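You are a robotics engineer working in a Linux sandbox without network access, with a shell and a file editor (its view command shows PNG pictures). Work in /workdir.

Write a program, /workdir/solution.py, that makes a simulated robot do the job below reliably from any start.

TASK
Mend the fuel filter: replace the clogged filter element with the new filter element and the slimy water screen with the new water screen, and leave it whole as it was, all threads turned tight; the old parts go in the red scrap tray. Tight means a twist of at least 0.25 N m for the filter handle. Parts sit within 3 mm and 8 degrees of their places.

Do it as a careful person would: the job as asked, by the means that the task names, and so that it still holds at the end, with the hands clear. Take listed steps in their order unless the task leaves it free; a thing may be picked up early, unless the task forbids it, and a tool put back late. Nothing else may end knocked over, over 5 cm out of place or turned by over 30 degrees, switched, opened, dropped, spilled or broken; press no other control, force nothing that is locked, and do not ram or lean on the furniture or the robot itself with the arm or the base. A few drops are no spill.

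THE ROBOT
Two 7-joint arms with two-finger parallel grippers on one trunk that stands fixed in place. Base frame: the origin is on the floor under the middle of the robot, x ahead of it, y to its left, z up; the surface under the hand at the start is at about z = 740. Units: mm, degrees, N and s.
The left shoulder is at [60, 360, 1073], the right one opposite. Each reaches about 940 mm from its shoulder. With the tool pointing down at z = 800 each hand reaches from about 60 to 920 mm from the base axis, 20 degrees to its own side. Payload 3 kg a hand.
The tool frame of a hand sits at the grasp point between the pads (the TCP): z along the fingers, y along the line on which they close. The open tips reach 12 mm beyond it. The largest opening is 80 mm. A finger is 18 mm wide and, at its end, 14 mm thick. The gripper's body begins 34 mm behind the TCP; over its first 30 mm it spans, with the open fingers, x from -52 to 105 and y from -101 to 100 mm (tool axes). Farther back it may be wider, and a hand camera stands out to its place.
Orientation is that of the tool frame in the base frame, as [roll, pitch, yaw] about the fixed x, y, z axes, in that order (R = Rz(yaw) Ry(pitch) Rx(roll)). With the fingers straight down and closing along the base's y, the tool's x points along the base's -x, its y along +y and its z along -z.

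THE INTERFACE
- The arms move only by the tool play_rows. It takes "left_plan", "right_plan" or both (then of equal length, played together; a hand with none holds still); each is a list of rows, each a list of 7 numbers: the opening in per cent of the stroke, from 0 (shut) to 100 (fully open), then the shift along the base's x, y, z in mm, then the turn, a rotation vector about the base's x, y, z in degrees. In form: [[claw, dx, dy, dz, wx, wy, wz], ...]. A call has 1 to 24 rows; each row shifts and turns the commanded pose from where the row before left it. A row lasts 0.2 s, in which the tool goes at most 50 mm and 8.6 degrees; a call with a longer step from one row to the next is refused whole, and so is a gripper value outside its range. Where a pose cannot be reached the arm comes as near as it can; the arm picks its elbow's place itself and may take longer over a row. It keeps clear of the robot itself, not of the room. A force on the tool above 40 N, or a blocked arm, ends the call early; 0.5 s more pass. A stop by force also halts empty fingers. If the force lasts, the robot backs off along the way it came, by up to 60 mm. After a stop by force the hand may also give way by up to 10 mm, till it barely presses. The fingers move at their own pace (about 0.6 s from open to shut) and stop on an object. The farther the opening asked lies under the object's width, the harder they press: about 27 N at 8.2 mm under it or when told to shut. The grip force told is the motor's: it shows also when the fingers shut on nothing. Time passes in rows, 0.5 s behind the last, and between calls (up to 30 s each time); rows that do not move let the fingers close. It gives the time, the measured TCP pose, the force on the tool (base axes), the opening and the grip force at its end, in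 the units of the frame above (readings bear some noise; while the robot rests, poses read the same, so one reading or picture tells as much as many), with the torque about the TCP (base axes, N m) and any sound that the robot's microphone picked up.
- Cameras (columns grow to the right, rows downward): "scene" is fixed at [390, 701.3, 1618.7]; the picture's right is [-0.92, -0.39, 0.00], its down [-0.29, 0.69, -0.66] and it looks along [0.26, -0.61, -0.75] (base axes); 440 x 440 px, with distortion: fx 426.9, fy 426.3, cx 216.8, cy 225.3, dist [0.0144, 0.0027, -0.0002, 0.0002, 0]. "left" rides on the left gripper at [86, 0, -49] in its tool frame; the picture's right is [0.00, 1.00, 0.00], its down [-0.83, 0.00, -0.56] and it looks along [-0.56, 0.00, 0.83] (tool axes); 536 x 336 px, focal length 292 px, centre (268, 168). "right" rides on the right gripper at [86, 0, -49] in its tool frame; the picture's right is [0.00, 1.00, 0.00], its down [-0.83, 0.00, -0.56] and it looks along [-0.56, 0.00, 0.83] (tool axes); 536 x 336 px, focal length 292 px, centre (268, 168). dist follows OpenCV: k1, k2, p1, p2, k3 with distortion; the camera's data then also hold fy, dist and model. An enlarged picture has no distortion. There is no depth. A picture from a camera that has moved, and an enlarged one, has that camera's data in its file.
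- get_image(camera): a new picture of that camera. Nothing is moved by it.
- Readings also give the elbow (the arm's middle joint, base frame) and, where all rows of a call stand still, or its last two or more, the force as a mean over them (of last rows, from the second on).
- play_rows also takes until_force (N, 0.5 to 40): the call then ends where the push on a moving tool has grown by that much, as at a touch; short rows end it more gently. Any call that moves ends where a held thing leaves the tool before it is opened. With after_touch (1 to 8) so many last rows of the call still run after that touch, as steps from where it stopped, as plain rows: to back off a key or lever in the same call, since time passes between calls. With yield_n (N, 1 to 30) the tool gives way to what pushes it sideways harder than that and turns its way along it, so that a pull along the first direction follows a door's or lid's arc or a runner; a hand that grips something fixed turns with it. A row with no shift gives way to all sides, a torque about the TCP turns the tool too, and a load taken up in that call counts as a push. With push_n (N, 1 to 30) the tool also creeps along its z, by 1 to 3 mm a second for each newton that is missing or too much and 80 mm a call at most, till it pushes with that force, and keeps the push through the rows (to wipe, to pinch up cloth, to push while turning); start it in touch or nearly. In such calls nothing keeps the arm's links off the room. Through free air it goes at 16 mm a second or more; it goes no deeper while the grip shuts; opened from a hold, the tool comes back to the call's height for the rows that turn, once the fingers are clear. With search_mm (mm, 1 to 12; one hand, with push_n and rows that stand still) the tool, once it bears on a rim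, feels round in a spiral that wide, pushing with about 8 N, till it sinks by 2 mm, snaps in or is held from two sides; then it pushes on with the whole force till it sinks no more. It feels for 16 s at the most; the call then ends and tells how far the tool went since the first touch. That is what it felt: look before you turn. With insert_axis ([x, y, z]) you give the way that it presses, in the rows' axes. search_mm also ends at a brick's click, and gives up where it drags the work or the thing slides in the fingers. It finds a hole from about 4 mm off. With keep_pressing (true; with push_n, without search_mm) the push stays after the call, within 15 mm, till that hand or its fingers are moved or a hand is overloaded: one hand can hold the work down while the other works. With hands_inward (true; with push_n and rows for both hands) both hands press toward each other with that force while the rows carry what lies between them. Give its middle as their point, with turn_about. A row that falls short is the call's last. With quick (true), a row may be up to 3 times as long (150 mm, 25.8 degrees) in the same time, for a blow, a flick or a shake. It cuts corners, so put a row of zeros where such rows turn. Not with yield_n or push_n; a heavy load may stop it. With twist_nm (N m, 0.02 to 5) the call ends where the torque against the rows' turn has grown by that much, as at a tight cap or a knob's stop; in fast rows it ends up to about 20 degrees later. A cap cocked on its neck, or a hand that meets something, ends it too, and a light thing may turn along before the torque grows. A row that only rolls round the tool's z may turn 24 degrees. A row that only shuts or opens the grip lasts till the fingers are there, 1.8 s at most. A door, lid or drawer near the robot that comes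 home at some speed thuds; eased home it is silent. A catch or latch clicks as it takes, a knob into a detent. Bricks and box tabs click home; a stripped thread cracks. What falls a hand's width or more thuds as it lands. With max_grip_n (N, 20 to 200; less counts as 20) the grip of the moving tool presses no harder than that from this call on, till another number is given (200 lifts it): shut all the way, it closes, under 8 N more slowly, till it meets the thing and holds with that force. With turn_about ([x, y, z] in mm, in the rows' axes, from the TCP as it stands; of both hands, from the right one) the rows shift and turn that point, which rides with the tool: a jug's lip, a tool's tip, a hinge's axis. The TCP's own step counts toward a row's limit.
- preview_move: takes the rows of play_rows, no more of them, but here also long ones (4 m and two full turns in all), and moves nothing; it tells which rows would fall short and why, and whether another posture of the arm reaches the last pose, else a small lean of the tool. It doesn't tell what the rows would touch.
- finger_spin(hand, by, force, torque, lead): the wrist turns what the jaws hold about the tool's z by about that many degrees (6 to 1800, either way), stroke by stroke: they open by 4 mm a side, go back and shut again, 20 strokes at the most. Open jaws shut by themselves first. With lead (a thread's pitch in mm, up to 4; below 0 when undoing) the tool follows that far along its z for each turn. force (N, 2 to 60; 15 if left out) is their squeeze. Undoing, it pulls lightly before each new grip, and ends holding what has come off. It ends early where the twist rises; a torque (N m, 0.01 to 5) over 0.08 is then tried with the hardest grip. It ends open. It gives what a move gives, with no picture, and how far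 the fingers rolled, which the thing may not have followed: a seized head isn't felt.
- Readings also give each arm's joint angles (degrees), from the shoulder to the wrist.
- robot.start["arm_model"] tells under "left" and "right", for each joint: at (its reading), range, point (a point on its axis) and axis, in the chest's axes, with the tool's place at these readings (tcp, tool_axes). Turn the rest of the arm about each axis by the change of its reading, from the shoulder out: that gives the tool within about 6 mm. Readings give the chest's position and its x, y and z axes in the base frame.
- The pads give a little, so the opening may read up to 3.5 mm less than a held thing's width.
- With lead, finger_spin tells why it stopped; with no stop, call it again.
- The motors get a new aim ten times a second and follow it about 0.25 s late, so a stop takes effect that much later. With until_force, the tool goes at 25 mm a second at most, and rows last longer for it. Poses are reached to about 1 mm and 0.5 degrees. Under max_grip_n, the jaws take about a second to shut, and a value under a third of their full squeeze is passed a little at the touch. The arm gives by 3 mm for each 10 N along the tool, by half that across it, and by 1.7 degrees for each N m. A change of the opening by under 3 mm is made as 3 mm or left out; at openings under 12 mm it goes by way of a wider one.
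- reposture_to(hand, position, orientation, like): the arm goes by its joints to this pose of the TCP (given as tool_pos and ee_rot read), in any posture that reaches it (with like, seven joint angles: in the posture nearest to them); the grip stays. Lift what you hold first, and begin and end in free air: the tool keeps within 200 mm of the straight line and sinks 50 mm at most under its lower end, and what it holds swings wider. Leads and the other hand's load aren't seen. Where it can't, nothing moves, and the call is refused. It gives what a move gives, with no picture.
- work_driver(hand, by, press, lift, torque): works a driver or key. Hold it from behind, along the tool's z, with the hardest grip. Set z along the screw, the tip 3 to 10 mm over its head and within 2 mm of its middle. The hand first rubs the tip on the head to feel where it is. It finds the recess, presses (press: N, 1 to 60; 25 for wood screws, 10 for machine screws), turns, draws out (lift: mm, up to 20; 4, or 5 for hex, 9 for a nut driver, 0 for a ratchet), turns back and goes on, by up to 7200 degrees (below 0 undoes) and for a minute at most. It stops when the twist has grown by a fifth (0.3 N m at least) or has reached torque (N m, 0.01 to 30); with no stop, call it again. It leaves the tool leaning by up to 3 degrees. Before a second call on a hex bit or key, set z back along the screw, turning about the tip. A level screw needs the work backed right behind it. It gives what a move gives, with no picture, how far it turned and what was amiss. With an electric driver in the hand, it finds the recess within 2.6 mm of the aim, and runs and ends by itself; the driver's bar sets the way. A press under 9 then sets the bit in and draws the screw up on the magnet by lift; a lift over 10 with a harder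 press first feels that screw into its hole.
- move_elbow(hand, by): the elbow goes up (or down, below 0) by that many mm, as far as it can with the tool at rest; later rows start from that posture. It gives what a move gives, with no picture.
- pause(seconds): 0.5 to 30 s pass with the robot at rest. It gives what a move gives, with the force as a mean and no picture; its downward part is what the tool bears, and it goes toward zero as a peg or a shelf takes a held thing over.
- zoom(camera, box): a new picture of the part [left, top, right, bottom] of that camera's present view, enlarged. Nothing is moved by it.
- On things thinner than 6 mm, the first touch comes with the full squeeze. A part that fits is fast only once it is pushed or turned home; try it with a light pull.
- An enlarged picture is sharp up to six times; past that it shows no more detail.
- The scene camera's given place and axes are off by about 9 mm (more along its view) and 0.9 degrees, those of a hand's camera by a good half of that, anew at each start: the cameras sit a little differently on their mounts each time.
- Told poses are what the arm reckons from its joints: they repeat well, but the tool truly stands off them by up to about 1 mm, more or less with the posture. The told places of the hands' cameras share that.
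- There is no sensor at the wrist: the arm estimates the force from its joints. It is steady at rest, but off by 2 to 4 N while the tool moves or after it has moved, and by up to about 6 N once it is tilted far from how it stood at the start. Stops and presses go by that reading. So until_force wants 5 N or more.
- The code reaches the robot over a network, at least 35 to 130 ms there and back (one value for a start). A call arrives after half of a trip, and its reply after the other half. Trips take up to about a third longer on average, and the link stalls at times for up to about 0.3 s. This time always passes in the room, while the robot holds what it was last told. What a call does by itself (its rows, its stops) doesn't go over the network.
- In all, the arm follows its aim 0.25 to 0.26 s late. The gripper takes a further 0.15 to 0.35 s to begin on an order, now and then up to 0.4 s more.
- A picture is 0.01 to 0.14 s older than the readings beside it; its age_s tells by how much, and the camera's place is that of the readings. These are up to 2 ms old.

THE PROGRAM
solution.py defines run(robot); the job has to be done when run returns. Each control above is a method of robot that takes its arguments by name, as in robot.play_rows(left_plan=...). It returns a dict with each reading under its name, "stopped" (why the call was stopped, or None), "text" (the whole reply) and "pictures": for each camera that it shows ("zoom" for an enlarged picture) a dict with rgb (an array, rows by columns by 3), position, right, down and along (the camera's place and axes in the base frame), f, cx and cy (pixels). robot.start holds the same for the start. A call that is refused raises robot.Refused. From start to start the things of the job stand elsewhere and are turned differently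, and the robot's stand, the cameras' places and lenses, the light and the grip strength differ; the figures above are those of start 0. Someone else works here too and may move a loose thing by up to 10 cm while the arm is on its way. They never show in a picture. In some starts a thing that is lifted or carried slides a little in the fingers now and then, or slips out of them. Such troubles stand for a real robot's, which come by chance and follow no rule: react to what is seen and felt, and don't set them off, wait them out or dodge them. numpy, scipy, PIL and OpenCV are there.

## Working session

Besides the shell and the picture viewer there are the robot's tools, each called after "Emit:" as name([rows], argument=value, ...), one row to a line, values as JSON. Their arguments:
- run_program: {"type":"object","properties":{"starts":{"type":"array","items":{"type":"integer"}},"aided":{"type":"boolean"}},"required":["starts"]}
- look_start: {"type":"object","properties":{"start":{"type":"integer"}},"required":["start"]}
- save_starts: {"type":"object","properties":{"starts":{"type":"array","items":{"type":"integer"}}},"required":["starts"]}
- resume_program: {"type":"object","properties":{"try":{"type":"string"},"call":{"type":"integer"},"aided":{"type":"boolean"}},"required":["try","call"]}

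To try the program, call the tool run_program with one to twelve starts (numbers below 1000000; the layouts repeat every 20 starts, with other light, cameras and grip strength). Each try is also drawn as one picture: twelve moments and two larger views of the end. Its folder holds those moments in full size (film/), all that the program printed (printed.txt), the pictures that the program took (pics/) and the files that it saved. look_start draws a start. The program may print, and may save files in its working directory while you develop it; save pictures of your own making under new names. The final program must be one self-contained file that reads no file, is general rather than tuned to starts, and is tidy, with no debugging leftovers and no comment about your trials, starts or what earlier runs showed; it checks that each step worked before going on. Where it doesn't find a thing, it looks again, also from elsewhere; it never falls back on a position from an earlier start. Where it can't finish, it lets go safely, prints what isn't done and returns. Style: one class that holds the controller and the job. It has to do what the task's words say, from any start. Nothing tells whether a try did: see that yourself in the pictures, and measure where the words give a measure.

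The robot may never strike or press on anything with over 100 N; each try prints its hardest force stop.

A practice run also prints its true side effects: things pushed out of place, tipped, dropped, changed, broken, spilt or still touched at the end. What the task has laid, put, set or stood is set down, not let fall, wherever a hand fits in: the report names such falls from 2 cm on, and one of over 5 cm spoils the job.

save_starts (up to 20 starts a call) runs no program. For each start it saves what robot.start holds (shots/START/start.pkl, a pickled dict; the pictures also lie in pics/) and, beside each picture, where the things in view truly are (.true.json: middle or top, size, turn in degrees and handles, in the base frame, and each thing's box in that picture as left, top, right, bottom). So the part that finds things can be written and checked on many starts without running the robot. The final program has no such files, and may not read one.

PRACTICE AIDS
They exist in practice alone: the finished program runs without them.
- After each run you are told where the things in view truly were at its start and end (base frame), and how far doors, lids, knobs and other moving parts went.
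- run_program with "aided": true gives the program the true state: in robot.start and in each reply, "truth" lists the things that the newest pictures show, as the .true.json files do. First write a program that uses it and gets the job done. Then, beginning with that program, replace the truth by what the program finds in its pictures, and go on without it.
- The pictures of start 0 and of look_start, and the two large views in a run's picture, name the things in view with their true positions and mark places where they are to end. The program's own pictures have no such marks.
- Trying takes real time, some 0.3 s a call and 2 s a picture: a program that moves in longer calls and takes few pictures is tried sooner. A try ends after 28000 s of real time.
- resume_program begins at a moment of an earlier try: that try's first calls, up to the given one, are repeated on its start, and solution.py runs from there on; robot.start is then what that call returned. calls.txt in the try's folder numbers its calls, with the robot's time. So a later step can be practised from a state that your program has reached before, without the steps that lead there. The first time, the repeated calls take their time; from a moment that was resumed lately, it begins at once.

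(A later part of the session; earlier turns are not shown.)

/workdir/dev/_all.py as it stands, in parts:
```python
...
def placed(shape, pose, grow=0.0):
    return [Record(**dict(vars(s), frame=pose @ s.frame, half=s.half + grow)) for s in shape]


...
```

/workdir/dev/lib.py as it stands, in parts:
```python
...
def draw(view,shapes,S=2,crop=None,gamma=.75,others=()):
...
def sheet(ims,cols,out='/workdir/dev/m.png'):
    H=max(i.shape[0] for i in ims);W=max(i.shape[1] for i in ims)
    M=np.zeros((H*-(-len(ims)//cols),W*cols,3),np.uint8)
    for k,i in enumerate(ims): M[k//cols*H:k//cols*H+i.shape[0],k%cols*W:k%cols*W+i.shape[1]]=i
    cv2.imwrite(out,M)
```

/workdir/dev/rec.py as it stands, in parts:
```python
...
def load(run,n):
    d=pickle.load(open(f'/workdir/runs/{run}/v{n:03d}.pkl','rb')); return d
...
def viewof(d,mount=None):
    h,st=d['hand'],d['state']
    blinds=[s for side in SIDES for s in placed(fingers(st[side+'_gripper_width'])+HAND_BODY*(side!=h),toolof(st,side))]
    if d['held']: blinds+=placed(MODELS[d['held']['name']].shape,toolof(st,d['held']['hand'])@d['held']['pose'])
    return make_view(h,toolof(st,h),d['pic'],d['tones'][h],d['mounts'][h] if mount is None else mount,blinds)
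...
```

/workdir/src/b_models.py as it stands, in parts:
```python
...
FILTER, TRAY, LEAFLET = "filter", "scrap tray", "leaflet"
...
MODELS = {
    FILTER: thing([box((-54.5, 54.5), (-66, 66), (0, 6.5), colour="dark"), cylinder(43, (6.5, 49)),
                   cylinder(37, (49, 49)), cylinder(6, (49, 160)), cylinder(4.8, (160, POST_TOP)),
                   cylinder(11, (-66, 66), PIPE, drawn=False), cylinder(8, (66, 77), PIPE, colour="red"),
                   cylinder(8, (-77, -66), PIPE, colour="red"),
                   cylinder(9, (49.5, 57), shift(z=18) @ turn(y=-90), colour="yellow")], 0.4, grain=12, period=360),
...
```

Emit:
run_program(starts=[78,79,80,81,82,83,84,85,86,87,88,89], aided=true)

```text
start 78: the program crashed; ended at 913 s after 521 calls; force stops 0; side effects: fs element old was dropped, not set down; picture: runs/024_start78/film.png
truly, at the start (base frame, mm): new water screen middle [457.0, -106.0, 752.0], turned -69.0 degrees; new filter element middle [731.0, -326.0, 768.0], turned -154.0 degrees; spring plate middle [640.0, 10.0, 871.0], turned -90.0 degrees; filter cover middle [640.0, 10.0, 841.0], turned -90.0 degrees; filter handle middle [640.0, 10.0, 915.0], turned -90.0 degrees; clogged filter element middle [640.0, 10.0, 834.0], turned -90.0 degrees; slimy water screen middle [640.0, 10.0, 794.0], turned -90.0 degrees; red scrap tray top [692.0, 254.0, 744.0], turned -95.0 degrees; scrap tray middle [692.0, 254.0, 757.0], turned -95.0 degrees; leaflet middle [905.0, 189.0, 873.0], turned -91.0 degrees
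truly, at the end (base frame, mm): new water screen middle [457.0, -106.0, 752.0], turned -69.0 degrees; new filter element middle [731.0, -326.0, 768.0], turned -154.0 degrees; spring plate middle [441.0, 0.0, 749.0], turned -89.0 degrees; filter cover middle [771.0, -170.0, 799.0], turned -87.0 degrees; filter handle middle [529.0, 24.0, 751.0], turned 104.0 degrees; clogged filter element middle [666.0, 118.0, 767.0], turned -55.0 degrees; slimy water screen middle [668.0, 310.0, 756.0], turned -86.0 degrees; red scrap tray top [692.0, 255.0, 744.0], turned -95.0 degrees
Mishap: the filter handle is not in the fingers.
Mishap: the clogged filter element is not in the fingers.
Mishap: the slimy water screen is not in the fingers.
Mishap: neither hand can take the clogged filter element.
Mishap: neither hand can take the clogged filter element.
Mishap: neither hand can take the clogged filter element.
Traceback (most recent call last):
  File "solution.py", line 1706, in run
    try: m.mend()
         ~~~~~~^^
  File "solution.py", line 1581, in mend
    if not self.advance():
           ~~~~~~~~~~~~^^
  File "solution.py", line 1569, in advance
    self.transfer(*moves[0])
    ~~~~~~~~~~~~~^^^^^^^^^^^
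  File "solution.py", line 1545, in transfer
    and gap(at_height(pose, TABLE_HEIGHT), self.poses[other]) < 140]
                                           ~~~~~~~~~~^^^^^^^
KeyError: 'clogged filter element'

start 79: the program ran to its end; ended at 754 s after 467 calls; force stops 1, the hardest at 40 N; side effects: none; picture: runs/024_start79/film.png
truly, at the start (base frame, mm): new water screen middle [620.0, -154.0, 752.0], turned -92.0 degrees; new filter element middle [838.0, -131.0, 768.0], turned 69.0 degrees; spring plate middle [690.0, -40.0, 871.0], turned -90.0 degrees; filter cover middle [690.0, -40.0, 841.0], turned -90.0 degrees; filter handle middle [690.0, -40.0, 915.0], turned -90.0 degrees; clogged filter element middle [690.0, -40.0, 834.0], turned -90.0 degrees; slimy water screen middle [690.0, -40.0, 794.0], turned -90.0 degrees; red scrap tray top [541.0, 187.0, 744.0], turned -81.0 degrees; scrap tray middle [541.0, 187.0, 757.0], turned -81.0 degrees
truly, at the end (base frame, mm): new water screen middle [690.0, -41.0, 794.0], turned -95.0 degrees; new filter element middle [690.0, -39.0, 834.0], turned 61.0 degrees; spring plate middle [689.0, -39.0, 871.0], turned -90.0 degrees; filter cover middle [690.0, -40.0, 841.0], turned -97.0 degrees; filter handle middle [690.0, -40.0, 915.0], turned 74.0 degrees; clogged filter element middle [549.0, 134.0, 772.0], turned -90.0 degrees; slimy water screen middle [534.0, 216.0, 756.0], turned -125.0 degrees; red scrap tray top [541.0, 187.0, 744.0], turned -81.0 degrees; scrap tray middle [541.0, 187.0, 757.0], turned -81.0 degrees
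Mishap: the filter handle is not in the fingers.
Mishap: the filter cover is not in the fingers.
The filter is mended, and the old parts are scrapped.

start 80: the program ran to its end; ended at 941 s after 581 calls; force stops 0; side effects: none; picture: runs/024_start80/film.png
truly, at the start (base frame, mm): new water screen middle [546.0, -2.0, 752.0], turned 167.0 degrees; new filter element middle [927.0, -230.0, 768.0], turned 175.0 degrees; spring plate middle [740.0, 10.0, 871.0], turned -90.0 degrees; filter cover middle [740.0, 10.0, 841.0], turned -90.0 degrees; filter handle middle [740.0, 10.0, 915.0], turned -90.0 degrees; clogged filter element middle [740.0, 10.0, 834.0], turned -90.0 degrees; slimy water screen middle [740.0, 10.0, 794.0], turned -90.0 degrees; red scrap tray top [646.0, 285.0, 744.0], turned -57.0 degrees; scrap tray middle [646.0, 285.0, 757.0], turned -57.0 degrees
truly, at the end (base frame, mm): new water screen middle [740.0, 10.0, 794.0], turned 176.0 degrees; new filter element middle [741.0, 10.0, 834.0], turned 178.0 degrees; spring plate middle [740.0, 10.0, 871.0], turned -90.0 degrees; filter cover middle [740.0, 10.0, 841.0], turned -84.0 degrees; filter handle middle [740.0, 10.0, 915.0], turned 60.0 degrees; clogged filter element middle [615.0, 334.0, 771.0], turned -90.0 degrees; slimy water screen middle [658.0, 263.0, 756.0], turned -86.0 degrees; red scrap tray top [646.0, 285.0, 744.0], turned -57.0 degrees
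Mishap: the filter cover is not in the fingers.
Mishap: the clogged filter element is not in the fingers.
Mishap: the clogged filter element is not in the fingers.
The filter is mended, and the old parts are scrapped.

start 81: the program ran to its end; ended at 783 s after 494 calls; force stops 0; side effects: none; picture: runs/024_start81/film.png
truly, at the start (base frame, mm): new water screen middle [776.0, -162.0, 752.0], turned 116.0 degrees; new filter element middle [563.0, -84.0, 768.0], turned 113.0 degrees; spring plate middle [740.0, 10.0, 871.0], turned -90.0 degrees; filter cover middle [740.0, 10.0, 841.0], turned -90.0 degrees; filter handle middle [740.0, 10.0, 915.0], turned -90.0 degrees; clogged filter element middle [740.0, 10.0, 834.0], turned -90.0 degrees; slimy water screen middle [740.0, 10.0, 794.0], turned -90.0 degrees; red scrap tray top [737.0, 263.0, 744.0], turned -85.0 degrees
truly, at the end (base frame, mm): new water screen middle [739.0, 10.0, 794.0], turned 117.0 degrees; new filter element middle [739.0, 10.0, 834.0], turned 117.0 degrees; spring plate middle [740.0, 11.0, 871.0], turned -90.0 degrees; filter cover middle [739.0, 9.0, 841.0], turned -89.0 degrees; filter handle middle [740.0, 10.0, 915.0], turned 62.0 degrees; clogged filter element middle [739.0, 209.0, 772.0], turned -90.0 degrees; slimy water screen middle [736.0, 291.0, 756.0], turned -130.0 degrees; red scrap tray top [737.0, 263.0, 744.0], turned -85.0 degrees
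Mishap: the spring plate is not in the fingers.
Mishap: the slimy water screen is not in the fingers.
Mishap: the slimy water screen is not in the fingers.
The filter is mended, and the old parts are scrapped.

start 82: the program ran to its end; ended at 1284 s after 845 calls; force stops 0; side effects: fs screen old was dropped, not set down; picture: runs/024_start82/film.png
truly, at the start (base frame, mm): new water screen middle [548.0, -161.0, 752.0], turned 7.0 degrees; new filter element middle [752.0, -28.0, 768.0], turned -169.0 degrees; spring plate middle [640.0, 10.0, 871.0], turned -90.0 degrees; filter cover middle [640.0, 10.0, 841.0], turned -90.0 degrees; filter handle middle [640.0, 10.0, 915.0], turned -90.0 degrees; clogged filter element middle [640.0, 10.0, 834.0], turned -90.0 degrees; slimy water screen middle [640.0, 10.0, 794.0], turned -90.0 degrees; red scrap tray top [657.0, 198.0, 744.0], turned -100.0 degrees; scrap tray middle [657.0, 198.0, 757.0], turned -100.0 degrees
truly, at the end (base frame, mm): new water screen middle [639.0, 10.0, 794.0], turned 6.0 degrees; new filter element middle [640.0, 9.0, 834.0], turned 161.0 degrees; spring plate middle [641.0, 11.0, 871.0], turned -89.0 degrees; filter cover middle [640.0, 10.0, 841.0], turned -90.0 degrees; filter handle middle [640.0, 10.0, 915.0], turned 62.0 degrees; clogged filter element middle [657.0, 211.0, 772.0], turned -105.0 degrees; slimy water screen middle [600.0, 138.0, 771.0], turned -110.0 degrees; red scrap tray top [657.0, 198.0, 744.0], turned -100.0 degrees
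Mishap: the clogged filter element is not in the fingers.
Mishap: the slimy water screen is not in the fingers.
Mishap: neither hand can take the slimy water screen.
Mishap: neither hand can take the slimy water screen.
Mishap: the new filter element is not in the fingers.
The filter is mended, and the old parts are scrapped.

start 83: the program ran to its end; ended at 742 s after 498 calls; force stops 0; side effects: fs element old was dropped, not set down; picture: runs/024_start83/film.png
truly, at the start (base frame, mm): new water screen middle [681.0, 193.0, 752.0], turned 93.0 degrees; new filter element middle [519.0, 27.0, 768.0], turned -53.0 degrees; spring plate middle [640.0, 60.0, 871.0], turned -90.0 degrees; filter cover middle [640.0, 60.0, 841.0], turned -90.0 degrees; filter handle middle [640.0, 60.0, 915.0], turned -90.0 degrees; clogged filter element middle [640.0, 60.0, 834.0], turned -90.0 degrees; slimy water screen middle [640.0, 60.0, 794.0], turned -90.0 degrees; red scrap tray top [513.0, 292.0, 744.0], turned -77.0 degrees
truly, at the end (base frame, mm): new water screen middle [640.0, 60.0, 794.0], turned 94.0 degrees; new filter element middle [640.0, 61.0, 834.0], turned -53.0 degrees; spring plate middle [639.0, 61.0, 871.0], turned -90.0 degrees; filter cover middle [640.0, 61.0, 841.0], turned -90.0 degrees; filter handle middle [640.0, 60.0, 915.0], turned 60.0 degrees; clogged filter element middle [526.0, 238.0, 772.0], turned -89.0 degrees; slimy water screen middle [508.0, 321.0, 756.0], turned -86.0 degrees; red scrap tray top [513.0, 292.0, 744.0], turned -77.0 degrees; scrap tray middle [513.0, 292.0, 757.0], turned -77.0 degrees
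Mishap: the filter cover is not in the fingers.
Mishap: the clogged filter element is not in the fingers.
Mishap: the clogged filter element is not in the fingers.
The filter is mended, and the old parts are scrapped.

start 84: the program ran to its end; ended at 1029 s after 623 calls; force stops 0; side effects: none; picture: runs/024_start84/film.png
truly, at the start (base frame, mm): new water screen middle [621.0, -315.0, 752.0], turned 37.0 degrees; new filter element middle [515.0, -148.0, 768.0], turned -96.0 degrees; spring plate middle [640.0, -40.0, 871.0], turned -90.0 degrees; filter cover middle [640.0, -40.0, 841.0], turned -90.0 degrees; filter handle middle [640.0, -40.0, 915.0], turned -90.0 degrees; clogged filter element middle [640.0, -40.0, 834.0], turned -90.0 degrees; slimy water screen middle [640.0, -40.0, 794.0], turned -90.0 degrees; red scrap tray top [498.0, 139.0, 744.0], turned -58.0 degrees; scrap tray middle [498.0, 139.0, 757.0], turned -58.0 degrees; leaflet middle [849.0, 299.0, 873.0], turned -108.0 degrees
truly, at the end (base frame, mm): new water screen middle [640.0, -41.0, 794.0], turned 28.0 degrees; new filter element middle [640.0, -40.0, 834.0], turned -95.0 degrees; spring plate middle [641.0, -40.0, 871.0], turned -90.0 degrees; filter cover middle [640.0, -40.0, 841.0], turned -98.0 degrees; filter handle middle [640.0, -40.0, 915.0], turned 79.0 degrees; clogged filter element middle [469.0, 182.0, 772.0], turned -90.0 degrees; slimy water screen middle [511.0, 112.0, 756.0], turned -70.0 degrees; scrap tray middle [498.0, 139.0, 757.0], turned -58.0 degrees
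Mishap: the filter cover is not in the fingers.
Mishap: the filter cover is not in the fingers.
The filter is mended, and the old parts are scrapped.

start 85: the program ran to its end; ended at 811 s after 557 calls; force stops 0; side effects: none; picture: runs/024_start85/film.png
truly, at the start (base frame, mm): new water screen middle [702.0, -311.0, 752.0], turned -159.0 degrees; new filter element middle [659.0, -102.0, 768.0], turned 130.0 degrees; spring plate middle [640.0, 10.0, 871.0], turned -90.0 degrees; filter cover middle [640.0, 10.0, 841.0], turned -90.0 degrees; filter handle middle [640.0, 10.0, 915.0], turned -90.0 degrees; clogged filter element middle [640.0, 10.0, 834.0], turned -90.0 degrees; slimy water screen middle [640.0, 10.0, 794.0], turned -90.0 degrees; red scrap tray top [592.0, 292.0, 744.0], turned -77.0 degrees
truly, at the end (base frame, mm): new water screen middle [639.0, 10.0, 794.0], turned -130.0 degrees; new filter element middle [640.0, 11.0, 834.0], turned 126.0 degrees; spring plate middle [640.0, 10.0, 871.0], turned -90.0 degrees; filter cover middle [640.0, 11.0, 841.0], turned -149.0 degrees; filter handle middle [640.0, 10.0, 915.0], turned 65.0 degrees; clogged filter element middle [601.0, 240.0, 772.0], turned -90.0 degrees; slimy water screen middle [584.0, 320.0, 756.0], turned -86.0 degrees; red scrap tray top [592.0, 292.0, 744.0], turned -77.0 degrees; scrap tray middle [592.0, 292.0, 757.0], turned -77.0 degrees
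Mishap: the filter cover is not in the fingers.
Mishap: the clogged filter element is not in the fingers.
Mishap: the new water screen is not in the fingers.
The filter is mended, and the old parts are scrapped.

start 86: the program ran to its end; ended at 1033 s after 677 calls; force stops 0; side effects: none; picture: runs/024_start86/film.png
truly, at the start (base frame, mm): new water screen middle [779.0, -92.0, 752.0], turned -156.0 degrees; new filter element middle [585.0, -183.0, 768.0], turned -110.0 degrees; spring plate middle [640.0, -40.0, 871.0], turned -90.0 degrees; filter cover middle [640.0, -40.0, 841.0], turned -90.0 degrees; filter handle middle [640.0, -40.0, 915.0], turned -90.0 degrees; clogged filter element middle [640.0, -40.0, 834.0], turned -90.0 degrees; slimy water screen middle [640.0, -40.0, 794.0], turned -90.0 degrees; red scrap tray top [627.0, 237.0, 744.0], turned -63.0 degrees; scrap tray middle [627.0, 237.0, 757.0], turned -63.0 degrees; leaflet middle [847.0, 276.0, 873.0], turned -90.0 degrees
truly, at the end (base frame, mm): new water screen middle [640.0, -39.0, 794.0], turned -176.0 degrees; new filter element middle [640.0, -39.0, 834.0], turned -114.0 degrees; spring plate middle [640.0, -40.0, 871.0], turned 151.0 degrees; filter cover middle [640.0, -39.0, 841.0], turned -102.0 degrees; filter handle middle [640.0, -40.0, 915.0], turned 77.0 degrees; clogged filter element middle [649.0, 189.0, 772.0], turned -93.0 degrees; slimy water screen middle [611.0, 263.0, 756.0], turned -105.0 degrees; red scrap tray top [627.0, 237.0, 744.0], turned -63.0 degrees
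Mishap: the filter handle is not in the fingers.
Mishap: the spring plate is not in the fingers.
Mishap: the clogged filter element is not in the fingers.
Mishap: the clogged filter element is not in the fingers.
Mishap: the filter cover is not in the fingers.
The filter is mended, and the old parts are scrapped.

start 87: the program crashed; ended at 1103 s after 840 calls; force stops 0; side effects: none; picture: runs/024_start87/film.png
truly, at the start (base frame, mm): new water screen middle [652.0, -261.0, 752.0], turned -8.0 degrees; new filter element middle [557.0, -209.0, 768.0], turned 67.0 degrees; spring plate middle [640.0, -90.0, 871.0], turned -90.0 degrees; filter cover middle [640.0, -90.0, 841.0], turned -90.0 degrees; filter handle middle [640.0, -90.0, 915.0], turned -90.0 degrees; clogged filter element middle [640.0, -90.0, 834.0], turned -90.0 degrees; slimy water screen middle [640.0, -90.0, 794.0], turned -90.0 degrees; red scrap tray top [597.0, 114.0, 744.0], turned -62.0 degrees; scrap tray middle [597.0, 114.0, 757.0], turned -62.0 degrees
truly, at the end (base frame, mm): new water screen middle [652.0, -261.0, 752.0], turned -8.0 degrees; new filter element middle [557.0, -209.0, 768.0], turned 67.0 degrees; spring plate middle [780.0, -220.0, 749.0], turned -90.0 degrees; filter cover middle [709.0, -442.0, 799.0], turned -90.0 degrees; filter handle middle [439.0, -89.0, 754.0], turned 106.0 degrees; clogged filter element middle [571.0, 163.0, 772.0], turned -93.0 degrees; slimy water screen middle [640.0, -90.0, 794.0], turned -90.0 degrees; red scrap tray top [597.0, 114.0, 744.0], turned -62.0 degrees
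Mishap: the clogged filter element is not in the fingers.
Mishap: neither hand can take the slimy water screen.
Mishap: neither hand can take the slimy water screen.
Mishap: neither hand can take the slimy water screen.
Mishap: neither hand can take the slimy water screen.
Mishap: neither hand can take the slimy water screen.
Mishap: neither hand can take the slimy water screen.
Mishap: neither hand can take the slimy water screen.
Traceback (most recent call last):
  File "solution.py", line 1706, in run
    try: m.mend()
         ~~~~~~^^
  File "solution.py", line 1581, in mend
    if not self.advance():
           ~~~~~~~~~~~~^^
  File "solution.py", line 1569, in advance
    self.transfer(*moves[0])
    ~~~~~~~~~~~~~^^^^^^^^^^^
  File "solution.py", line 1545, in transfer
    and gap(at_height(pose, TABLE_HEIGHT), self.poses[other]) < 140]
                                           ~~~~~~~~~~^^^^^^^
KeyError: 'slimy water screen'

start 88: the program ran to its end; ended at 664 s after 398 calls; force stops 1, the hardest at 40 N; side effects: none; picture: runs/024_start88/film.png
truly, at the start (base frame, mm): new water screen middle [417.0, -204.0, 752.0], turned 70.0 degrees; new filter element middle [770.0, 21.0, 768.0], turned -27.0 degrees; spring plate middle [640.0, 10.0, 871.0], turned -90.0 degrees; filter cover middle [640.0, 10.0, 841.0], turned -90.0 degrees; filter handle middle [640.0, 10.0, 915.0], turned -90.0 degrees; clogged filter element middle [640.0, 10.0, 834.0], turned -90.0 degrees; slimy water screen middle [640.0, 10.0, 794.0], turned -90.0 degrees; red scrap tray top [576.0, 296.0, 744.0], turned -101.0 degrees; scrap tray middle [576.0, 296.0, 757.0], turned -101.0 degrees
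truly, at the end (base frame, mm): new water screen middle [639.0, 10.0, 794.0], turned 51.0 degrees; new filter element middle [641.0, 10.0, 834.0], turned -19.0 degrees; spring plate middle [579.0, 44.0, 757.0], turned -75.0 degrees; filter cover middle [780.0, -210.0, 799.0], turned -90.0 degrees; filter handle middle [441.0, 10.0, 754.0], turned 93.0 degrees; clogged filter element middle [567.0, 244.0, 772.0], turned -90.0 degrees; slimy water screen middle [580.0, 325.0, 756.0], turned -135.0 degrees; red scrap tray top [576.0, 296.0, 744.0], turned -101.0 degrees; scrap tray middle [576.0, 296.0, 757.0], turned -101.0 degrees
Mishap: the new water screen has moved.
Mishap: the spring plate does not go down the post.
Mishap: the fingers met something on their way to the spring plate.
Mishap: the fingers met something on their way to the spring plate.
Mishap: the fingers met something on their way to the spring plate.
Mishap: the fingers met something on their way to the spring plate.
Mishap: the fingers met something on their way to the spring plate.
Not done: take the spring plate to the post; take the filter cover to the post; take the filter handle to the post; tighten the handle.

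start 89: the program ran to its end; ended at 818 s after 530 calls; force stops 0; side effects: none; picture: runs/024_start89/film.png
truly, at the start (base frame, mm): new water screen middle [666.0, -2.0, 752.0], turned 110.0 degrees; new filter element middle [854.0, -196.0, 768.0], turned 60.0 degrees; spring plate middle [740.0, -90.0, 871.0], turned -90.0 degrees; filter cover middle [740.0, -90.0, 841.0], turned -90.0 degrees; filter handle middle [740.0, -90.0, 915.0], turned -90.0 degrees; clogged filter element middle [740.0, -90.0, 834.0], turned -90.0 degrees; slimy water screen middle [740.0, -90.0, 794.0], turned -90.0 degrees; red scrap tray top [742.0, 189.0, 744.0], turned -63.0 degrees
truly, at the end (base frame, mm): new water screen middle [740.0, -90.0, 794.0], turned 112.0 degrees; new filter element middle [741.0, -89.0, 834.0], turned 57.0 degrees; spring plate middle [740.0, -90.0, 871.0], turned -100.0 degrees; filter cover middle [741.0, -89.0, 841.0], turned -90.0 degrees; filter handle middle [740.0, -90.0, 915.0], turned 61.0 degrees; clogged filter element middle [765.0, 142.0, 772.0], turned -91.0 degrees; slimy water screen middle [727.0, 214.0, 756.0], turned -94.0 degrees; red scrap tray top [742.0, 189.0, 744.0], turned -63.0 degrees
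Mishap: the spring plate is not in the fingers.
Mishap: the spring plate is not in the fingers.
Mishap: the clogged filter element is not in the fingers.
The filter is mended, and the old parts are scrapped.
```

```bash
cd /workdir; echo == 87; grep -v "  rec v" runs/024_start87/log.txt | cut -c1-210 | sed -n 14,50p; echo == 88; grep -n "" runs/024_start88/log.txt | cut -c1-250 | sed -n 44,110p
```

```text
== 87
[147] t=281 plan filter cover -> table cpu=1.2 ('right', 117.5, 0, 0, [-17.0, -38.0, 21.0, 140.0, 13.0, 77.0, -183.0], array([ 710. , -440. ,  857.5]))
  post shift [0.1 0.3]
  pinch filter cover 31.1 38.5 [-0.4, -0.9, 1.0]
   [160] t=304 right z=[710.4, -440.6, 858.3] F=[-0.5, -0.7, 0.1] Tz=0.21 w=31.3 {'until_force': 7} stopped in row 21 (right hand): the force on the tool changed by as mu 
  release filter cover [ 710.4 -440.6  858.3] [-0.5, -0.7, 0.1]
[170] t=320 plan spring plate -> table cpu=1.3 ('right', 20, 0, -135, [-10.0, -37.0, 16.0, 140.0, 10.0, 76.0, -45.0], array([ 780., -220.,  760.]))
  post shift [-0.3 -0.4]
  pinch spring plate 24.7 40.6 [-0.6, 0.0, -0.1]
   [183] t=341 right z=[780.1, -220.4, 761.0] F=[-0.8, 0.4, 2.4] Tz=0.33 w=24.7 {'until_force': 7} stopped in row 20 (right hand): the force on the tool changed by as mu 
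  release spring plate [ 780.1 -220.4  761. ] [-0.8, 0.4, 2.4]
[193] t=357 plan clogged filter element -> scrap tray cpu=2.0 ('left', 46, 50, -60, [-29.0, -40.0, 34.0, 138.0, 73.0, 64.0, 96.0], array([570.4, 162.6, 790. ]))
  post shift [0.3 0.7]
  pinch clogged filter element 55.3 41.8 [-4.8, 0.1, -1.7]
TORTURE drop clogged filter element at [602.3  50.5 963.6]
MISHAP RuntimeError: the clogged filter element is not in the fingers [206]
[213] t=382 plan slimy water screen -> scrap tray cpu=0.7 None
MISHAP RuntimeError: neither hand can take the slimy water screen [213]
[215] t=382 plan slimy water screen -> scrap tray cpu=0.6 None
MISHAP RuntimeError: neither hand can take the slimy water screen [215]
[323] t=499 plan slimy water screen -> scrap tray cpu=0.6 None
MISHAP RuntimeError: neither hand can take the slimy water screen [323]
[433] t=619 plan slimy water screen -> scrap tray cpu=0.9 None
MISHAP RuntimeError: neither hand can take the slimy water screen [433]
[543] t=740 plan clogged filter element -> scrap tray cpu=1.4 ('right', 46, 50, -11, [39.0, -33.0, -31.0, 139.0, -61.0, 32.0, -122.0], array([570.4, 162.6, 790. ]))
  pinch clogged filter element 54.7 42.4 [-3.7, -0.3, -0.1]
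  tray same True held err [-0.8 -0.6 -0.8  0.1]
   [557] t=762 right z=[571.0, 163.6, 789.1] F=[-2.0, -0.4, -0.5] Tz=0.54 w=54.7 {'until_force': 7} stopped in row 22 (right hand): the force on the tool changed by as mu 
  release clogged filter element [571.  163.6 789.1] [-2.0, -0.4, -0.5]
[582] t=773 plan slimy water screen -> scrap tray cpu=0.7 None
[582] t=773 plan slimy water screen -> table cpu=0.8 None
MISHAP RuntimeError: neither hand can take the slimy water screen [582]
[669] t=894 plan slimy water screen -> scrap tray cpu=0.7 None
[669] t=894 plan slimy water screen -> table cpu=0.6 None
MISHAP RuntimeError: neither hand can take the slimy water screen [669]
[755] t=1000 plan slimy water screen -> scrap tray cpu=0.6 None
[755] t=1000 plan slimy water screen -> table cpu=0.4 None
MISHAP RuntimeError: neither hand can take the slimy water screen [755]
== 88
44:  rec v36 clogged filter element n=1 s=0.96 at [566.7 243.3 772. ] err [-0.3 -0.7 -0.   0. ]
45:[188] t=324 plan slimy water screen -> scrap tray cpu=0.6 ('left', 21, 25, 0, [-7.0, -21.0, 3.0, 132.0, -74.0, -5.0, -107.0], array([581. , 323.5, 765. ]))
46:  rec v39 slimy water screen n=1 s=0.97 at [641.5   9.2 793.1] err [ 1.5 -0.8 -0.9  0.1]
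47:  post shift [ 0.3 -0.9]
48:  pinch slimy water screen 52.6 39.0 [-0.5, -0.4, 0.6]
49:  rec v41 scrap tray n=2 s=0.47 at [576.  293.8 757.6] err [-0.  -2.2  0.6  0. ]
50:  rec v41 scrap tray n=2 s=0.78 at [578.4 295.2 757.6] err [ 2.4 -0.8  0.6  0. ]
51:  tray same True held err [ 2.  -2.3 -1.6 -1.9]
52:   [206] t=353 left z=[581.4, 323.4, 764.2] F=[-1.5, -2.2, -1.0] Tz=-0.07 w=53.0 {'until_force': 7} stopped in row 21 (left hand): the force on the tool changed by as muc 
53:  release slimy water screen [581.4 323.4 764.2] [-1.5, -2.2, -1.0]
54:  rec v42 slimy water screen n=1 s=1.11 at [580.1 324.1 756. ] err [ 0.1 -0.9 -0.   0. ]
55:  rec v46 spring plate n=2 s=1.19 at [718.9 170.1 748.8] err [-0.1  0.1 -0.   0. ]
56:[218] t=370 plan new water screen -> post cpu=0.3 ('left', 21, 50, 19, [65.0, -47.0, -46.0, 137.0, -80.0, 57.0, -108.0], array([640.7,  10. , 803.1]))
57:  rec v47 new water screen n=1 s=1.16 at [ 426.2 -189.1  752. ] err [ -6.8 -15.1  -0.    0. ]
58:MISHAP RuntimeError: the new water screen has moved [220]
59:  rec v51 spring plate n=2 s=1.27 at [719.  170.2 748.8] err [ 0.   0.2 -0.   0. ]
60:  rec v52 new water screen n=1 s=0.02 at [ 417.5 -198.4  752. ] err [-41.5 -79.4  -0.    0. ]
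61:  rec v54 new water screen n=2 s=1.13 at [ 458.4 -118.9  752.2] err [-0.6  0.1  0.2  0. ]
62:[232] t=392 plan new water screen -> post cpu=0.4 ('left', 21, 50, 36, [40.0, -37.0, -29.0, 138.0, -69.0, 55.0, -100.0], array([640.7,  10. , 803.1]))
63:  rec v55 new water screen n=1 s=1.21 at [ 459.  -119.8  752.2] err [ 0.  -0.8  0.2  0. ]
64:  pinch new water screen 53.0 39.5 [-1.7, -1.1, -0.5]
65:  post shift [ 0.4 -0.5] held err [ 0.5 -0.  -0.5  0.3]
66:   [247] t=415 left z=[640.7, 9.6, 906.3] F=[0.1, 0.0, -0.2] Tz=0.1 w=53.0 {'until_force': 7} stopped in row 19 (left hand): the force on the tool changed by as muc 
67:   [248] t=427 left z=[640.9, 10.3, 826.4] F=[-2.5, 1.3, 1.4] Tz=0.17 w=53.0 {'push_n': 10, 'search_mm': 7, 'insert_axis': [0, 0, -1]}  
68:   [251] t=434 left z=[640.5, 9.7, 863.7] F=[-2.6, -0.6, -0.8] Tz=0.08 w=53.0 {'until_force': 7} stopped in row 16 (left hand): the force on the tool changed by as muc 
69:   [252] t=450 left z=[638.9, 9.5, 802.5] F=[0.4, -1.9, 1.0] Tz=0.2 w=53.0 {'push_n': 10, 'search_mm': 7, 'insert_axis': [0, 0, -1]} stopped in row 3 (left hand): it sank and bears again, or is held from 
70:  release new water screen [638.9   9.5 802.5] [0.4, -1.9, 1.0]
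71:  rec v57 new water screen n=1 s=1.24 at [640.3   9.3 793. ] err [ 1.3 -0.7 -1.   0.1]
72:  rec v61 spring plate n=2 s=1.22 at [718.9 170.1 748.8] err [-0.1  0.1  0.   0. ]
73:[264] t=464 plan new filter element -> post cpu=0.2 ('right', 46, 50, 98, [2.0, -35.0, 7.0, 138.0, 55.0, 83.0, 79.0], array([640.7,  10. , 852.1]))
74:  rec v62 new filter element n=1 s=1.19 at [770.9  20.5 767.9] err [ 0.9 -0.5 -0.1  0. ]
75:  pinch new filter element 54.6 37.9 [-1.4, 1.2, 2.7]
76:  post shift [-0.1  0.4] held err [-0.5  0.4  1.2  0.2]
77:   [281] t=494 right z=[640.6, 10.7, 852.4] F=[-1.2, -0.2, 4.7] Tz=-0.07 w=54.6 {'until_force': 7} stopped in row 3 (right hand): the force on the tool changed by as muc 
78:  release new filter element [640.6  10.7 852.4] [-1.2, -0.2, 4.7]
79:  rec v64 new filter element n=1 s=1.01 at [641.6  10.4 834.2] err [ 0.6 -0.6  0.2  0.1]
80:  rec v68 spring plate n=2 s=1.10 at [719.3 170.1 748.8] err [0.3 0.1 0.  0. ]
81:[293] t=506 plan spring plate -> post cpu=0.3 ('left', 20, 0, 150, [12.0, -35.0, -2.0, 140.0, -1.0, 75.0, -19.0], array([640.7,  10. , 882.1]))
82:  rec v69 spring plate n=1 s=1.12 at [719.7 169.5 748.8] err [ 0.7 -0.5  0.   0. ]
83:  pinch spring plate 25.0 39.5 [-0.1, -0.6, 0.5]
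84:  post shift [ 0.1 -0.2] held err [ 2.4 -2.1  5.3 -0.6]
85:   [311] t=532 left z=[641.4, 8.7, 887.4] F=[0.0, -0.2, 1.0] Tz=0.0 w=24.6 {'until_force': 7} stopped in row 4 (left hand): the force on the tool changed by as much 
86:   [312] t=543 left z=[642.0, 9.8, 887.3] F=[-0.4, -1.5, -0.3] Tz=-0.11 w=24.6 {'push_n': 10, 'search_mm': 7, 'insert_axis': [0, 0, -1]} stopped in row 3 (left hand): it sank and bears again, or is held from 
87:MISHAP RuntimeError: the spring plate does not go down the post [313]
88:TORTURE drop spring plate at [616.4  21.5 940.9]
89:  rec v74 spring plate n=2 s=0.10 at [640.6   9.9 874.5] err [ 61.6 -34.1 117.5 -26.9]
90:  rec v76 spring plate n=2 s=0.19 at [638.7   6.1 871. ] err [ 59.7 -37.9 114.    1.1]
91:  rec v78 spring plate n=2 s=0.74 at [583.1  46.4 755. ] err [ 4.1  2.4 -2.  89. ]
92:  rec v80 spring plate n=2 s=1.14 at [578.1  44.  757.8] err [-0.9 -0.   0.8  3.3]
93:[332] t=567 plan spring plate -> post cpu=0.3 ('left', 20, 0, 18, [67.0, -51.0, -45.0, 139.0, -60.0, 68.0, -116.0], array([640.7,  10. , 882.1]))
94:  rec v81 spring plate n=1 s=1.05 at [578.8  43.7 754.7] err [-0.2 -0.3 -2.3  2. ]
95:   [337] t=575 left z=[565.3, 41.2, 780.3] F=[-1.5, -0.4, 1.8] Tz=-0.08 w=47.2 {'until_force': 9} stopped in row 9 (left hand): the force on the tool changed by as much 
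96:MISHAP RuntimeError: the fingers met something on their way to the spring plate [337]
97:[345] t=587 plan spring plate -> post cpu=0.3 ('left', 20, 10, -164, [65.0, -50.0, -43.0, 139.0, -47.0, 73.0, 57.0], array([640.7,  10. , 882.1]))
98:  rec v84 spring plate n=1 s=1.21 at [580.6  43.9 755.9] err [ 1.6 -0.1 -1.1  0.5]
99:   [350] t=594 left z=[569.7, 41.8, 782.2] F=[-1.3, -1.2, -0.2] Tz=0.13 w=46.8 {'until_force': 9} stopped in row 9 (left hand): the force on the tool changed by as much 
100:MISHAP RuntimeError: the fingers met something on their way to the spring plate [350]
101:  rec v88 spring plate n=2 s=1.16 at [578.2  44.1 757.2] err [-0.8  0.1  0.2  3.4]
102:[360] t=607 plan spring plate -> post cpu=0.4 ('left', 20, 0, 18, [67.0, -51.0, -45.0, 139.0, -60.0, 68.0, -116.0], array([640.7,  10. , 882.1]))
103:  rec v89 spring plate n=1 s=1.03 at [578.7  44.  755. ] err [-0.3 -0.  -2.   1.6]
104:   [365] t=615 left z=[564.3, 40.5, 779.7] F=[-0.5, -2.1, 0.8] Tz=0.09 w=47.2 {'until_force': 9} stopped in row 9 (left hand): the force on the tool changed by as much 
105:MISHAP RuntimeError: the fingers met something on their way to the spring plate [365]
106:[373] t=627 plan spring plate -> post cpu=0.3 ('left', 20, 0, 169, [53.0, -41.0, -37.0, 142.0, -36.0, 49.0, 25.0], array([640.7,  10. , 882.1]))
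107:  rec v92 spring plate n=1 s=1.01 at [580.6  43.2 756.2] err [ 1.6 -0.8 -0.8  2.7]
108:   [380] t=637 left z=[573.8, 44.0, 771.3] F=[-1.3, 0.3, -1.4] Tz=-0.16 w=47.2 {'until_force': 9} stopped in row 12 (left hand): the force on the tool passed its limit  
109:MISHAP RuntimeError: the fingers met something on their way to the spring plate [380]
110:  rec v96 spring plate n=2 s=1.15 at [578.2  44.1 757.2] err [-0.8  0.1  0.2  4.2]
```

```bash
cd /workdir; export OMP_NUM_THREADS=1 OPENBLAS_NUM_THREADS=1; cat > dev/t.py <<'E'
exec(open('/workdir/dev/rec.py').read())
ims=[]
for n in (81,84,92,80):
    d=load('024_start88',n); v=viewof(d); sh=[placed(MODELS[FILTER].shape,d['poses'][FILTER])]
    ims.append(draw(v,sh,S=1.7,gamma=.6))
sheet(ims,2)
E
python dev/t.py
```

```text
(no output)
```

View /workdir/dev/m.png

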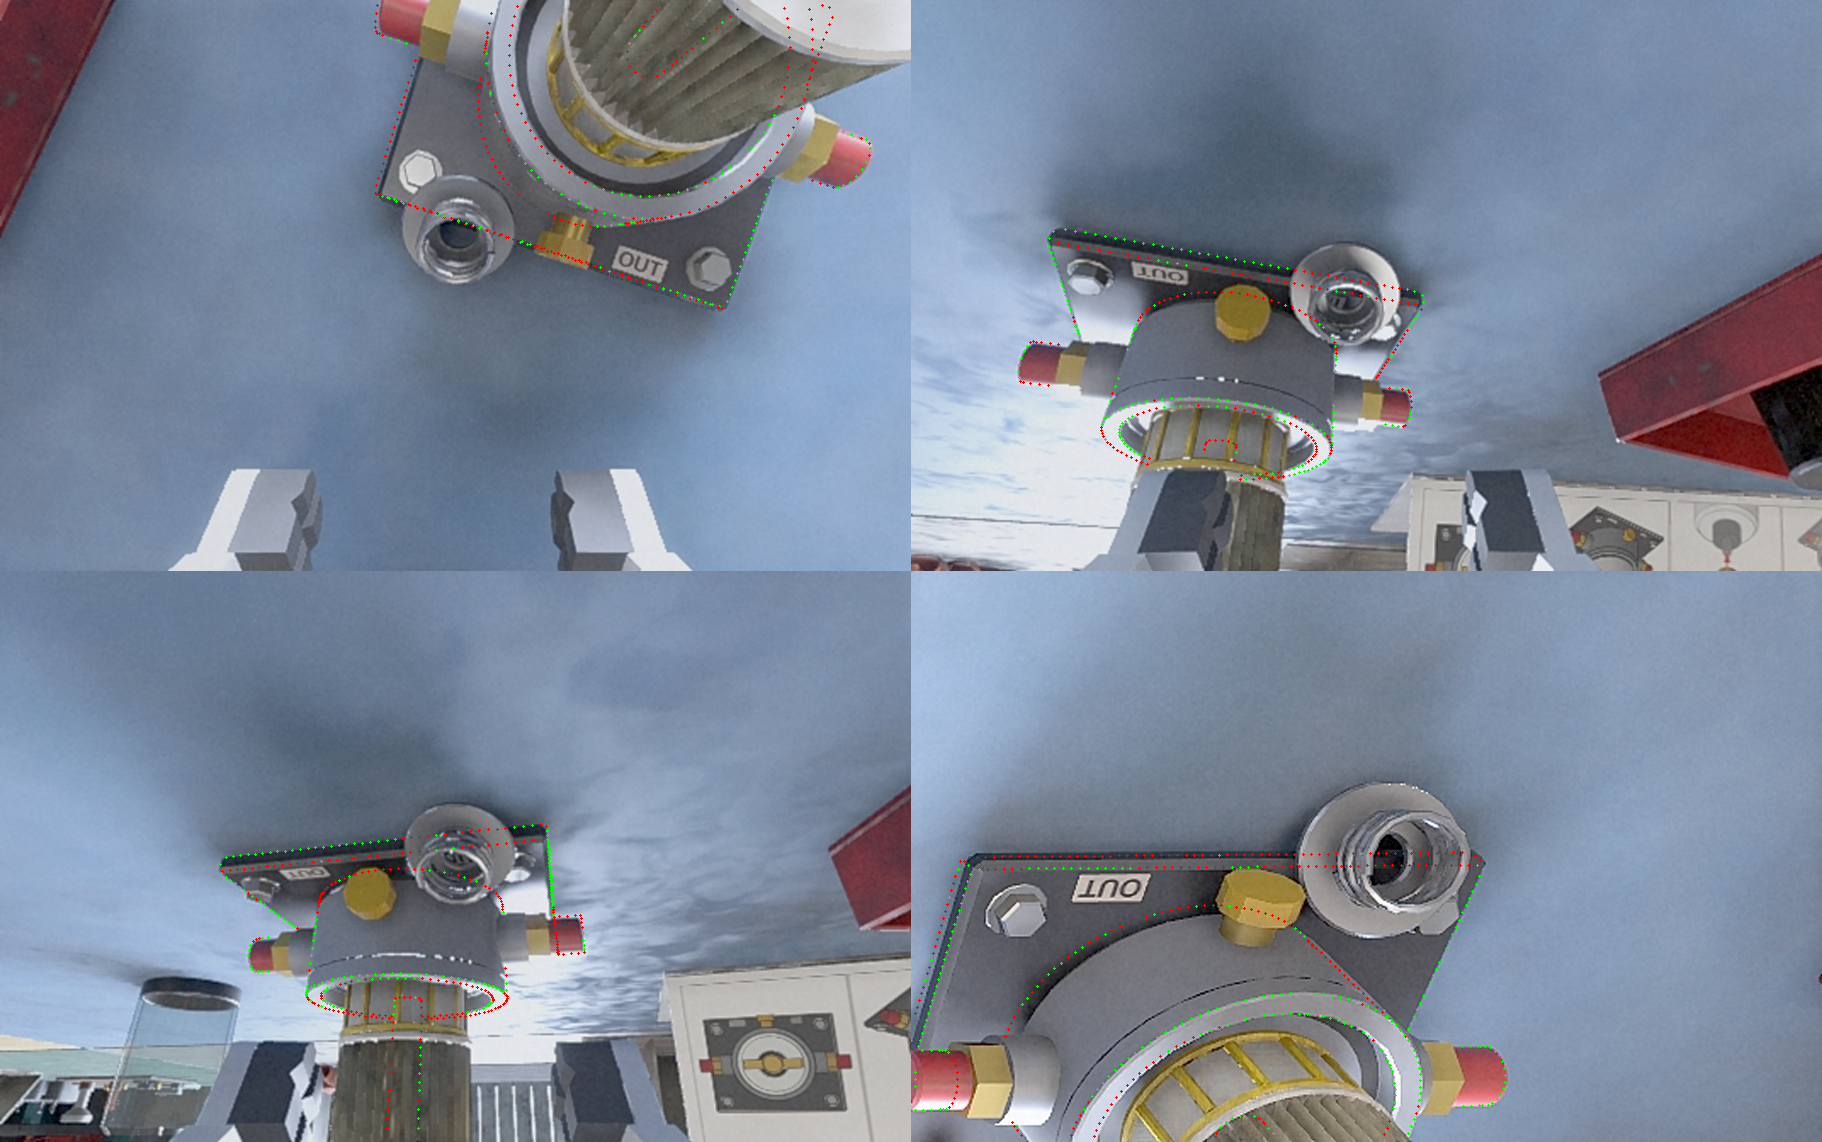

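```bash
cd /workdir; export OMP_NUM_THREADS=1 OPENBLAS_NUM_THREADS=1; cat > dev/t.py <<'E'
exec(open('/workdir/dev/rec.py').read())
for r in sorted(glob.glob('runs/02[0124]_*')):
    r=r.split('/')[-1]; d=load(r,22)
    if FILTER in d['poses']: print(r[-2:],round(np.degrees(np.arctan2(*d['poses'][FILTER][1::-1,0]))),end=' | ')
E
python dev/t.py; echo; echo == 83; grep -n "" runs/024_start83/log.txt | cut -c1-220 | grep -A45 "TORTURE drop clogged" | head -70
```

```text
40 0 | 41 0 | 42 0 | 43 0 | 44 0 | 45 0 | 46 0 | 47 0 | 48 0 | 49 0 | 50 0 | 51 0 | 52 0 | 53 0 | 54 0 | 55 -180 | 56 0 | 57 -180 | 58 0 | 59 0 | 60 180 | 63 180 | 65 0 | 67 0 | 61 -180 | 62 0 | 64 0 | 66 -180 | 68 -180 | 69 0 | 70 0 | 71 -180 | 73 0 | 74 -180 | 76 180 | 77 0 | 78 -180 | 79 0 | 80 0 | 81 0 | 82 -180 | 83 -180 | 84 -180 | 85 0 | 86 -180 | 87 0 | 88 180 | 89 -180 | 
== 83
46:TORTURE drop clogged filter element at [638.1  61.8 974.1]
47:MISHAP RuntimeError: the clogged filter element is not in the fingers [206]
48:  rec v40 spring plate n=1 s=1.10 at [687.6 332.4 748.8] err [-1.4  2.4 -0.   0. ]
49:  rec v42 clogged filter element n=2 s=1.00 at [639.2  61.6 834.4] err [0.2 0.6 0.4 0.5]
50:[216] t=338 plan clogged filter element -> scrap tray cpu=1.2 ('left', 46, 50, -76, [-24.0, -40.0, 28.0, 138.0, 69.0, 77.0, 86.0], array([525.2, 240.5, 790. ]))
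51:  rec v43 clogged filter element n=1 s=0.82 at [640.4  61.8 830.8] err [ 1.4  0.8 -3.2  0.4]
52:  post shift [0.9 1.1]
53:  pinch clogged filter element 54.9 24.0 [-2.5, 0.9, 0.8]
54:TORTURE drop clogged filter element at [525.1 240.7 925.2]
55:MISHAP RuntimeError: the clogged filter element is not in the fingers [227]
56:  rec v46 spring plate n=1 s=1.14 at [688.  332.7 748.8] err [-1.   2.7 -0.   0. ]
57:  rec v47 clogged filter element n=1 s=1.00 at [523.2 239.8 772. ] err [-0.8  1.8 -0.   0. ]
58:[236] t=368 plan slimy water screen -> scrap tray cpu=0.4 ('left', 21, 25, -120, [7.0, -34.0, -1.0, 135.0, 64.0, 107.0, 71.0], array([506.2, 319.2, 765. ]))
59:  rec v48 slimy water screen n=1 s=1.18 at [640.8  61.2 792.3] err [ 0.8  0.2 -1.7  0.2]
60:  post shift [1.1 0.4]
61:  pinch slimy water screen 52.9 23.7 [0.4, -0.1, -0.3]
62:  rec v50 scrap tray n=2 s=0.68 at [511.8 297.8 757.5] err [-1.2  5.8  0.5  0. ]
63:  tray same True held err [-1.  -1.1  0.   0. ]
64:   [252] t=391 left z=[506.9, 319.5, 764.6] F=[0.8, 1.0, -0.9] Tz=0.07 w=52.6 {'until_force': 7} stopped in row 21 (left hand): the force on the tool changed by as muc 
65:  release slimy water screen [506.9 319.5 764.6] [0.8, 1.0, -0.9]
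66:  rec v51 slimy water screen n=1 s=1.18 at [508.3 321.9 756. ] err [ 0.3  0.9 -0.   0. ]
67:  rec v54 spring plate n=1 s=1.18 at [688.3 332.7 748.8] err [-0.7  2.7 -0.   0. ]
68:[263] t=403 plan clogged filter element -> scrap tray cpu=0.7 ('left', 46, 50, -56, [-38.0, -44.0, 40.0, 138.0, 77.0, 68.0, 96.0], array([525.2, 240.5, 790. ]))
69:  rec v55 clogged filter element n=1 s=0.92 at [524.7 240.4 772. ] err [ 0.7  2.4 -0.   0. ]
70:  pinch clogged filter element 55.2 24.0 [-0.1, 1.2, -2.7]
71:  rec v57 scrap tray n=2 s=0.30 at [513.3 293.3 757.5] err [0.3 1.3 0.5 0. ]
72:  rec v57 scrap tray n=2 s=0.48 at [514.  290.8 757.5] err [ 1.  -1.2  0.5  0. ]
73:  tray same True held err [-0.5  2.  -0.2  0.3]
74:   [277] t=424 left z=[525.1, 240.3, 789.7] F=[-0.4, 0.8, -1.1] Tz=0.03 w=55.2 {'until_force': 7} stopped in row 22 (left hand): the force on the tool changed by as muc 
75:  release clogged filter element [525.1 240.3 789.7] [-0.4, 0.8, -1.1]
76:  rec v58 clogged filter element n=1 s=0.97 at [526.7 240.  772. ] err [ 0.7  2.  -0.   0. ]
77:  rec v61 spring plate n=1 s=1.17 at [687.5 332.2 748.8] err [-1.5  2.2 -0.   0. ]
78:[288] t=437 plan new water screen -> post cpu=0.2 ('left', 21, 50, -120, [7.0, -35.0, 1.0, 136.0, 46.0, 99.0, 67.0], array([640.1,  60.8, 803.1]))
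79:  rec v62 new water screen n=1 s=1.33 at [681.6 194.1 752. ] err [ 0.6  1.1 -0.   0. ]
80:  pinch new water screen 52.6 23.2 [1.1, 0.6, 0.2]
81:  post shift [0.6 0.4] held err [ 0.2  0.4 -1.1  0.2]
82:  release new water screen [641.1  61.9 802.4] [2.4, 4.5, 3.4]
83:  rec v64 new water screen n=1 s=1.22 at [640.5  61.  793.5] err [ 0.5  1.  -0.5  0.1]
84:[317] t=481 plan new filter element -> post cpu=0.4 ('left', 46, 50, 75, [77.0, -57.0, -42.0, 135.0, -80.0, 117.0, -69.0], array([640.1,  60.8, 852.1]))
85:  rec v67 new filter element n=1 s=1.31 at [518.4  27.4 768. ] err [-0.6  0.4 -0.   0. ]
86:  pinch new filter element 55.2 23.8 [-1.7, -0.6, 0.4]
87:  post shift [-0.1  0.8] held err [-0.2 -0.9 -0.3  0.2]
88:   [335] t=510 left z=[639.8, 60.3, 851.8] F=[-0.7, 0.2, 0.3] Tz=-0.28 w=55.2 {'until_force': 7} stopped in row 3 (left hand): the force on the tool changed by as much 
89:  release new filter element [639.8  60.3 851.8] [-0.7, 0.2, 0.3]
90:  rec v69 new filter element n=1 s=1.08 at [639.1  61.5 834.7] err [-0.9  0.5  0.7  0.5]
91:  rec v72 spring plate n=1 s=1.16 at [687.7 332.2 748.8] err [-1.3  2.2 -0.   0. ]
92:[346] t=522 plan spring plate -> post cpu=0.3 ('left', 20, 0, 135, [-35.0, -44.0, 34.0, 139.0, 24.0, 81.0, -58.0], array([640.1,  60.8, 882.1]))
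93:  rec v73 spring plate n=1 s=1.06 at [689.1 330.1 748.8] err [ 0.1  0.1 -0.   0. ]
94:  pinch spring plate 24.9 23.9 [-0.9, -0.5, -1.4]
95:  post shift [-0.6 -0.2] held err [ 0.6 -0.1  0.5  0.2]
96:   [362] t=545 left z=[639.9, 60.5, 882.3] F=[-0.2, 0.5, -0.3] Tz=0.12 w=24.9 {'until_force': 7} stopped in row 4 (left hand): the force on the tool changed by as much 
97:  release spring plate [639.9  60.5 882.3] [-0.2, 0.5, -0.3]
98:  rec v75 spring plate n=1 s=0.85 at [639.9  60.5 869. ] err [ 0.9 -0.5 -1.8  0.1]
99:[372] t=556 plan filter cover -> post cpu=0.3 ('right', 117.5, 0, -135, [-29.0, -42.0, 30.0, 139.0, 20.0, 79.0, -54.0], array([640.1,  60.8, 899.6]))
```

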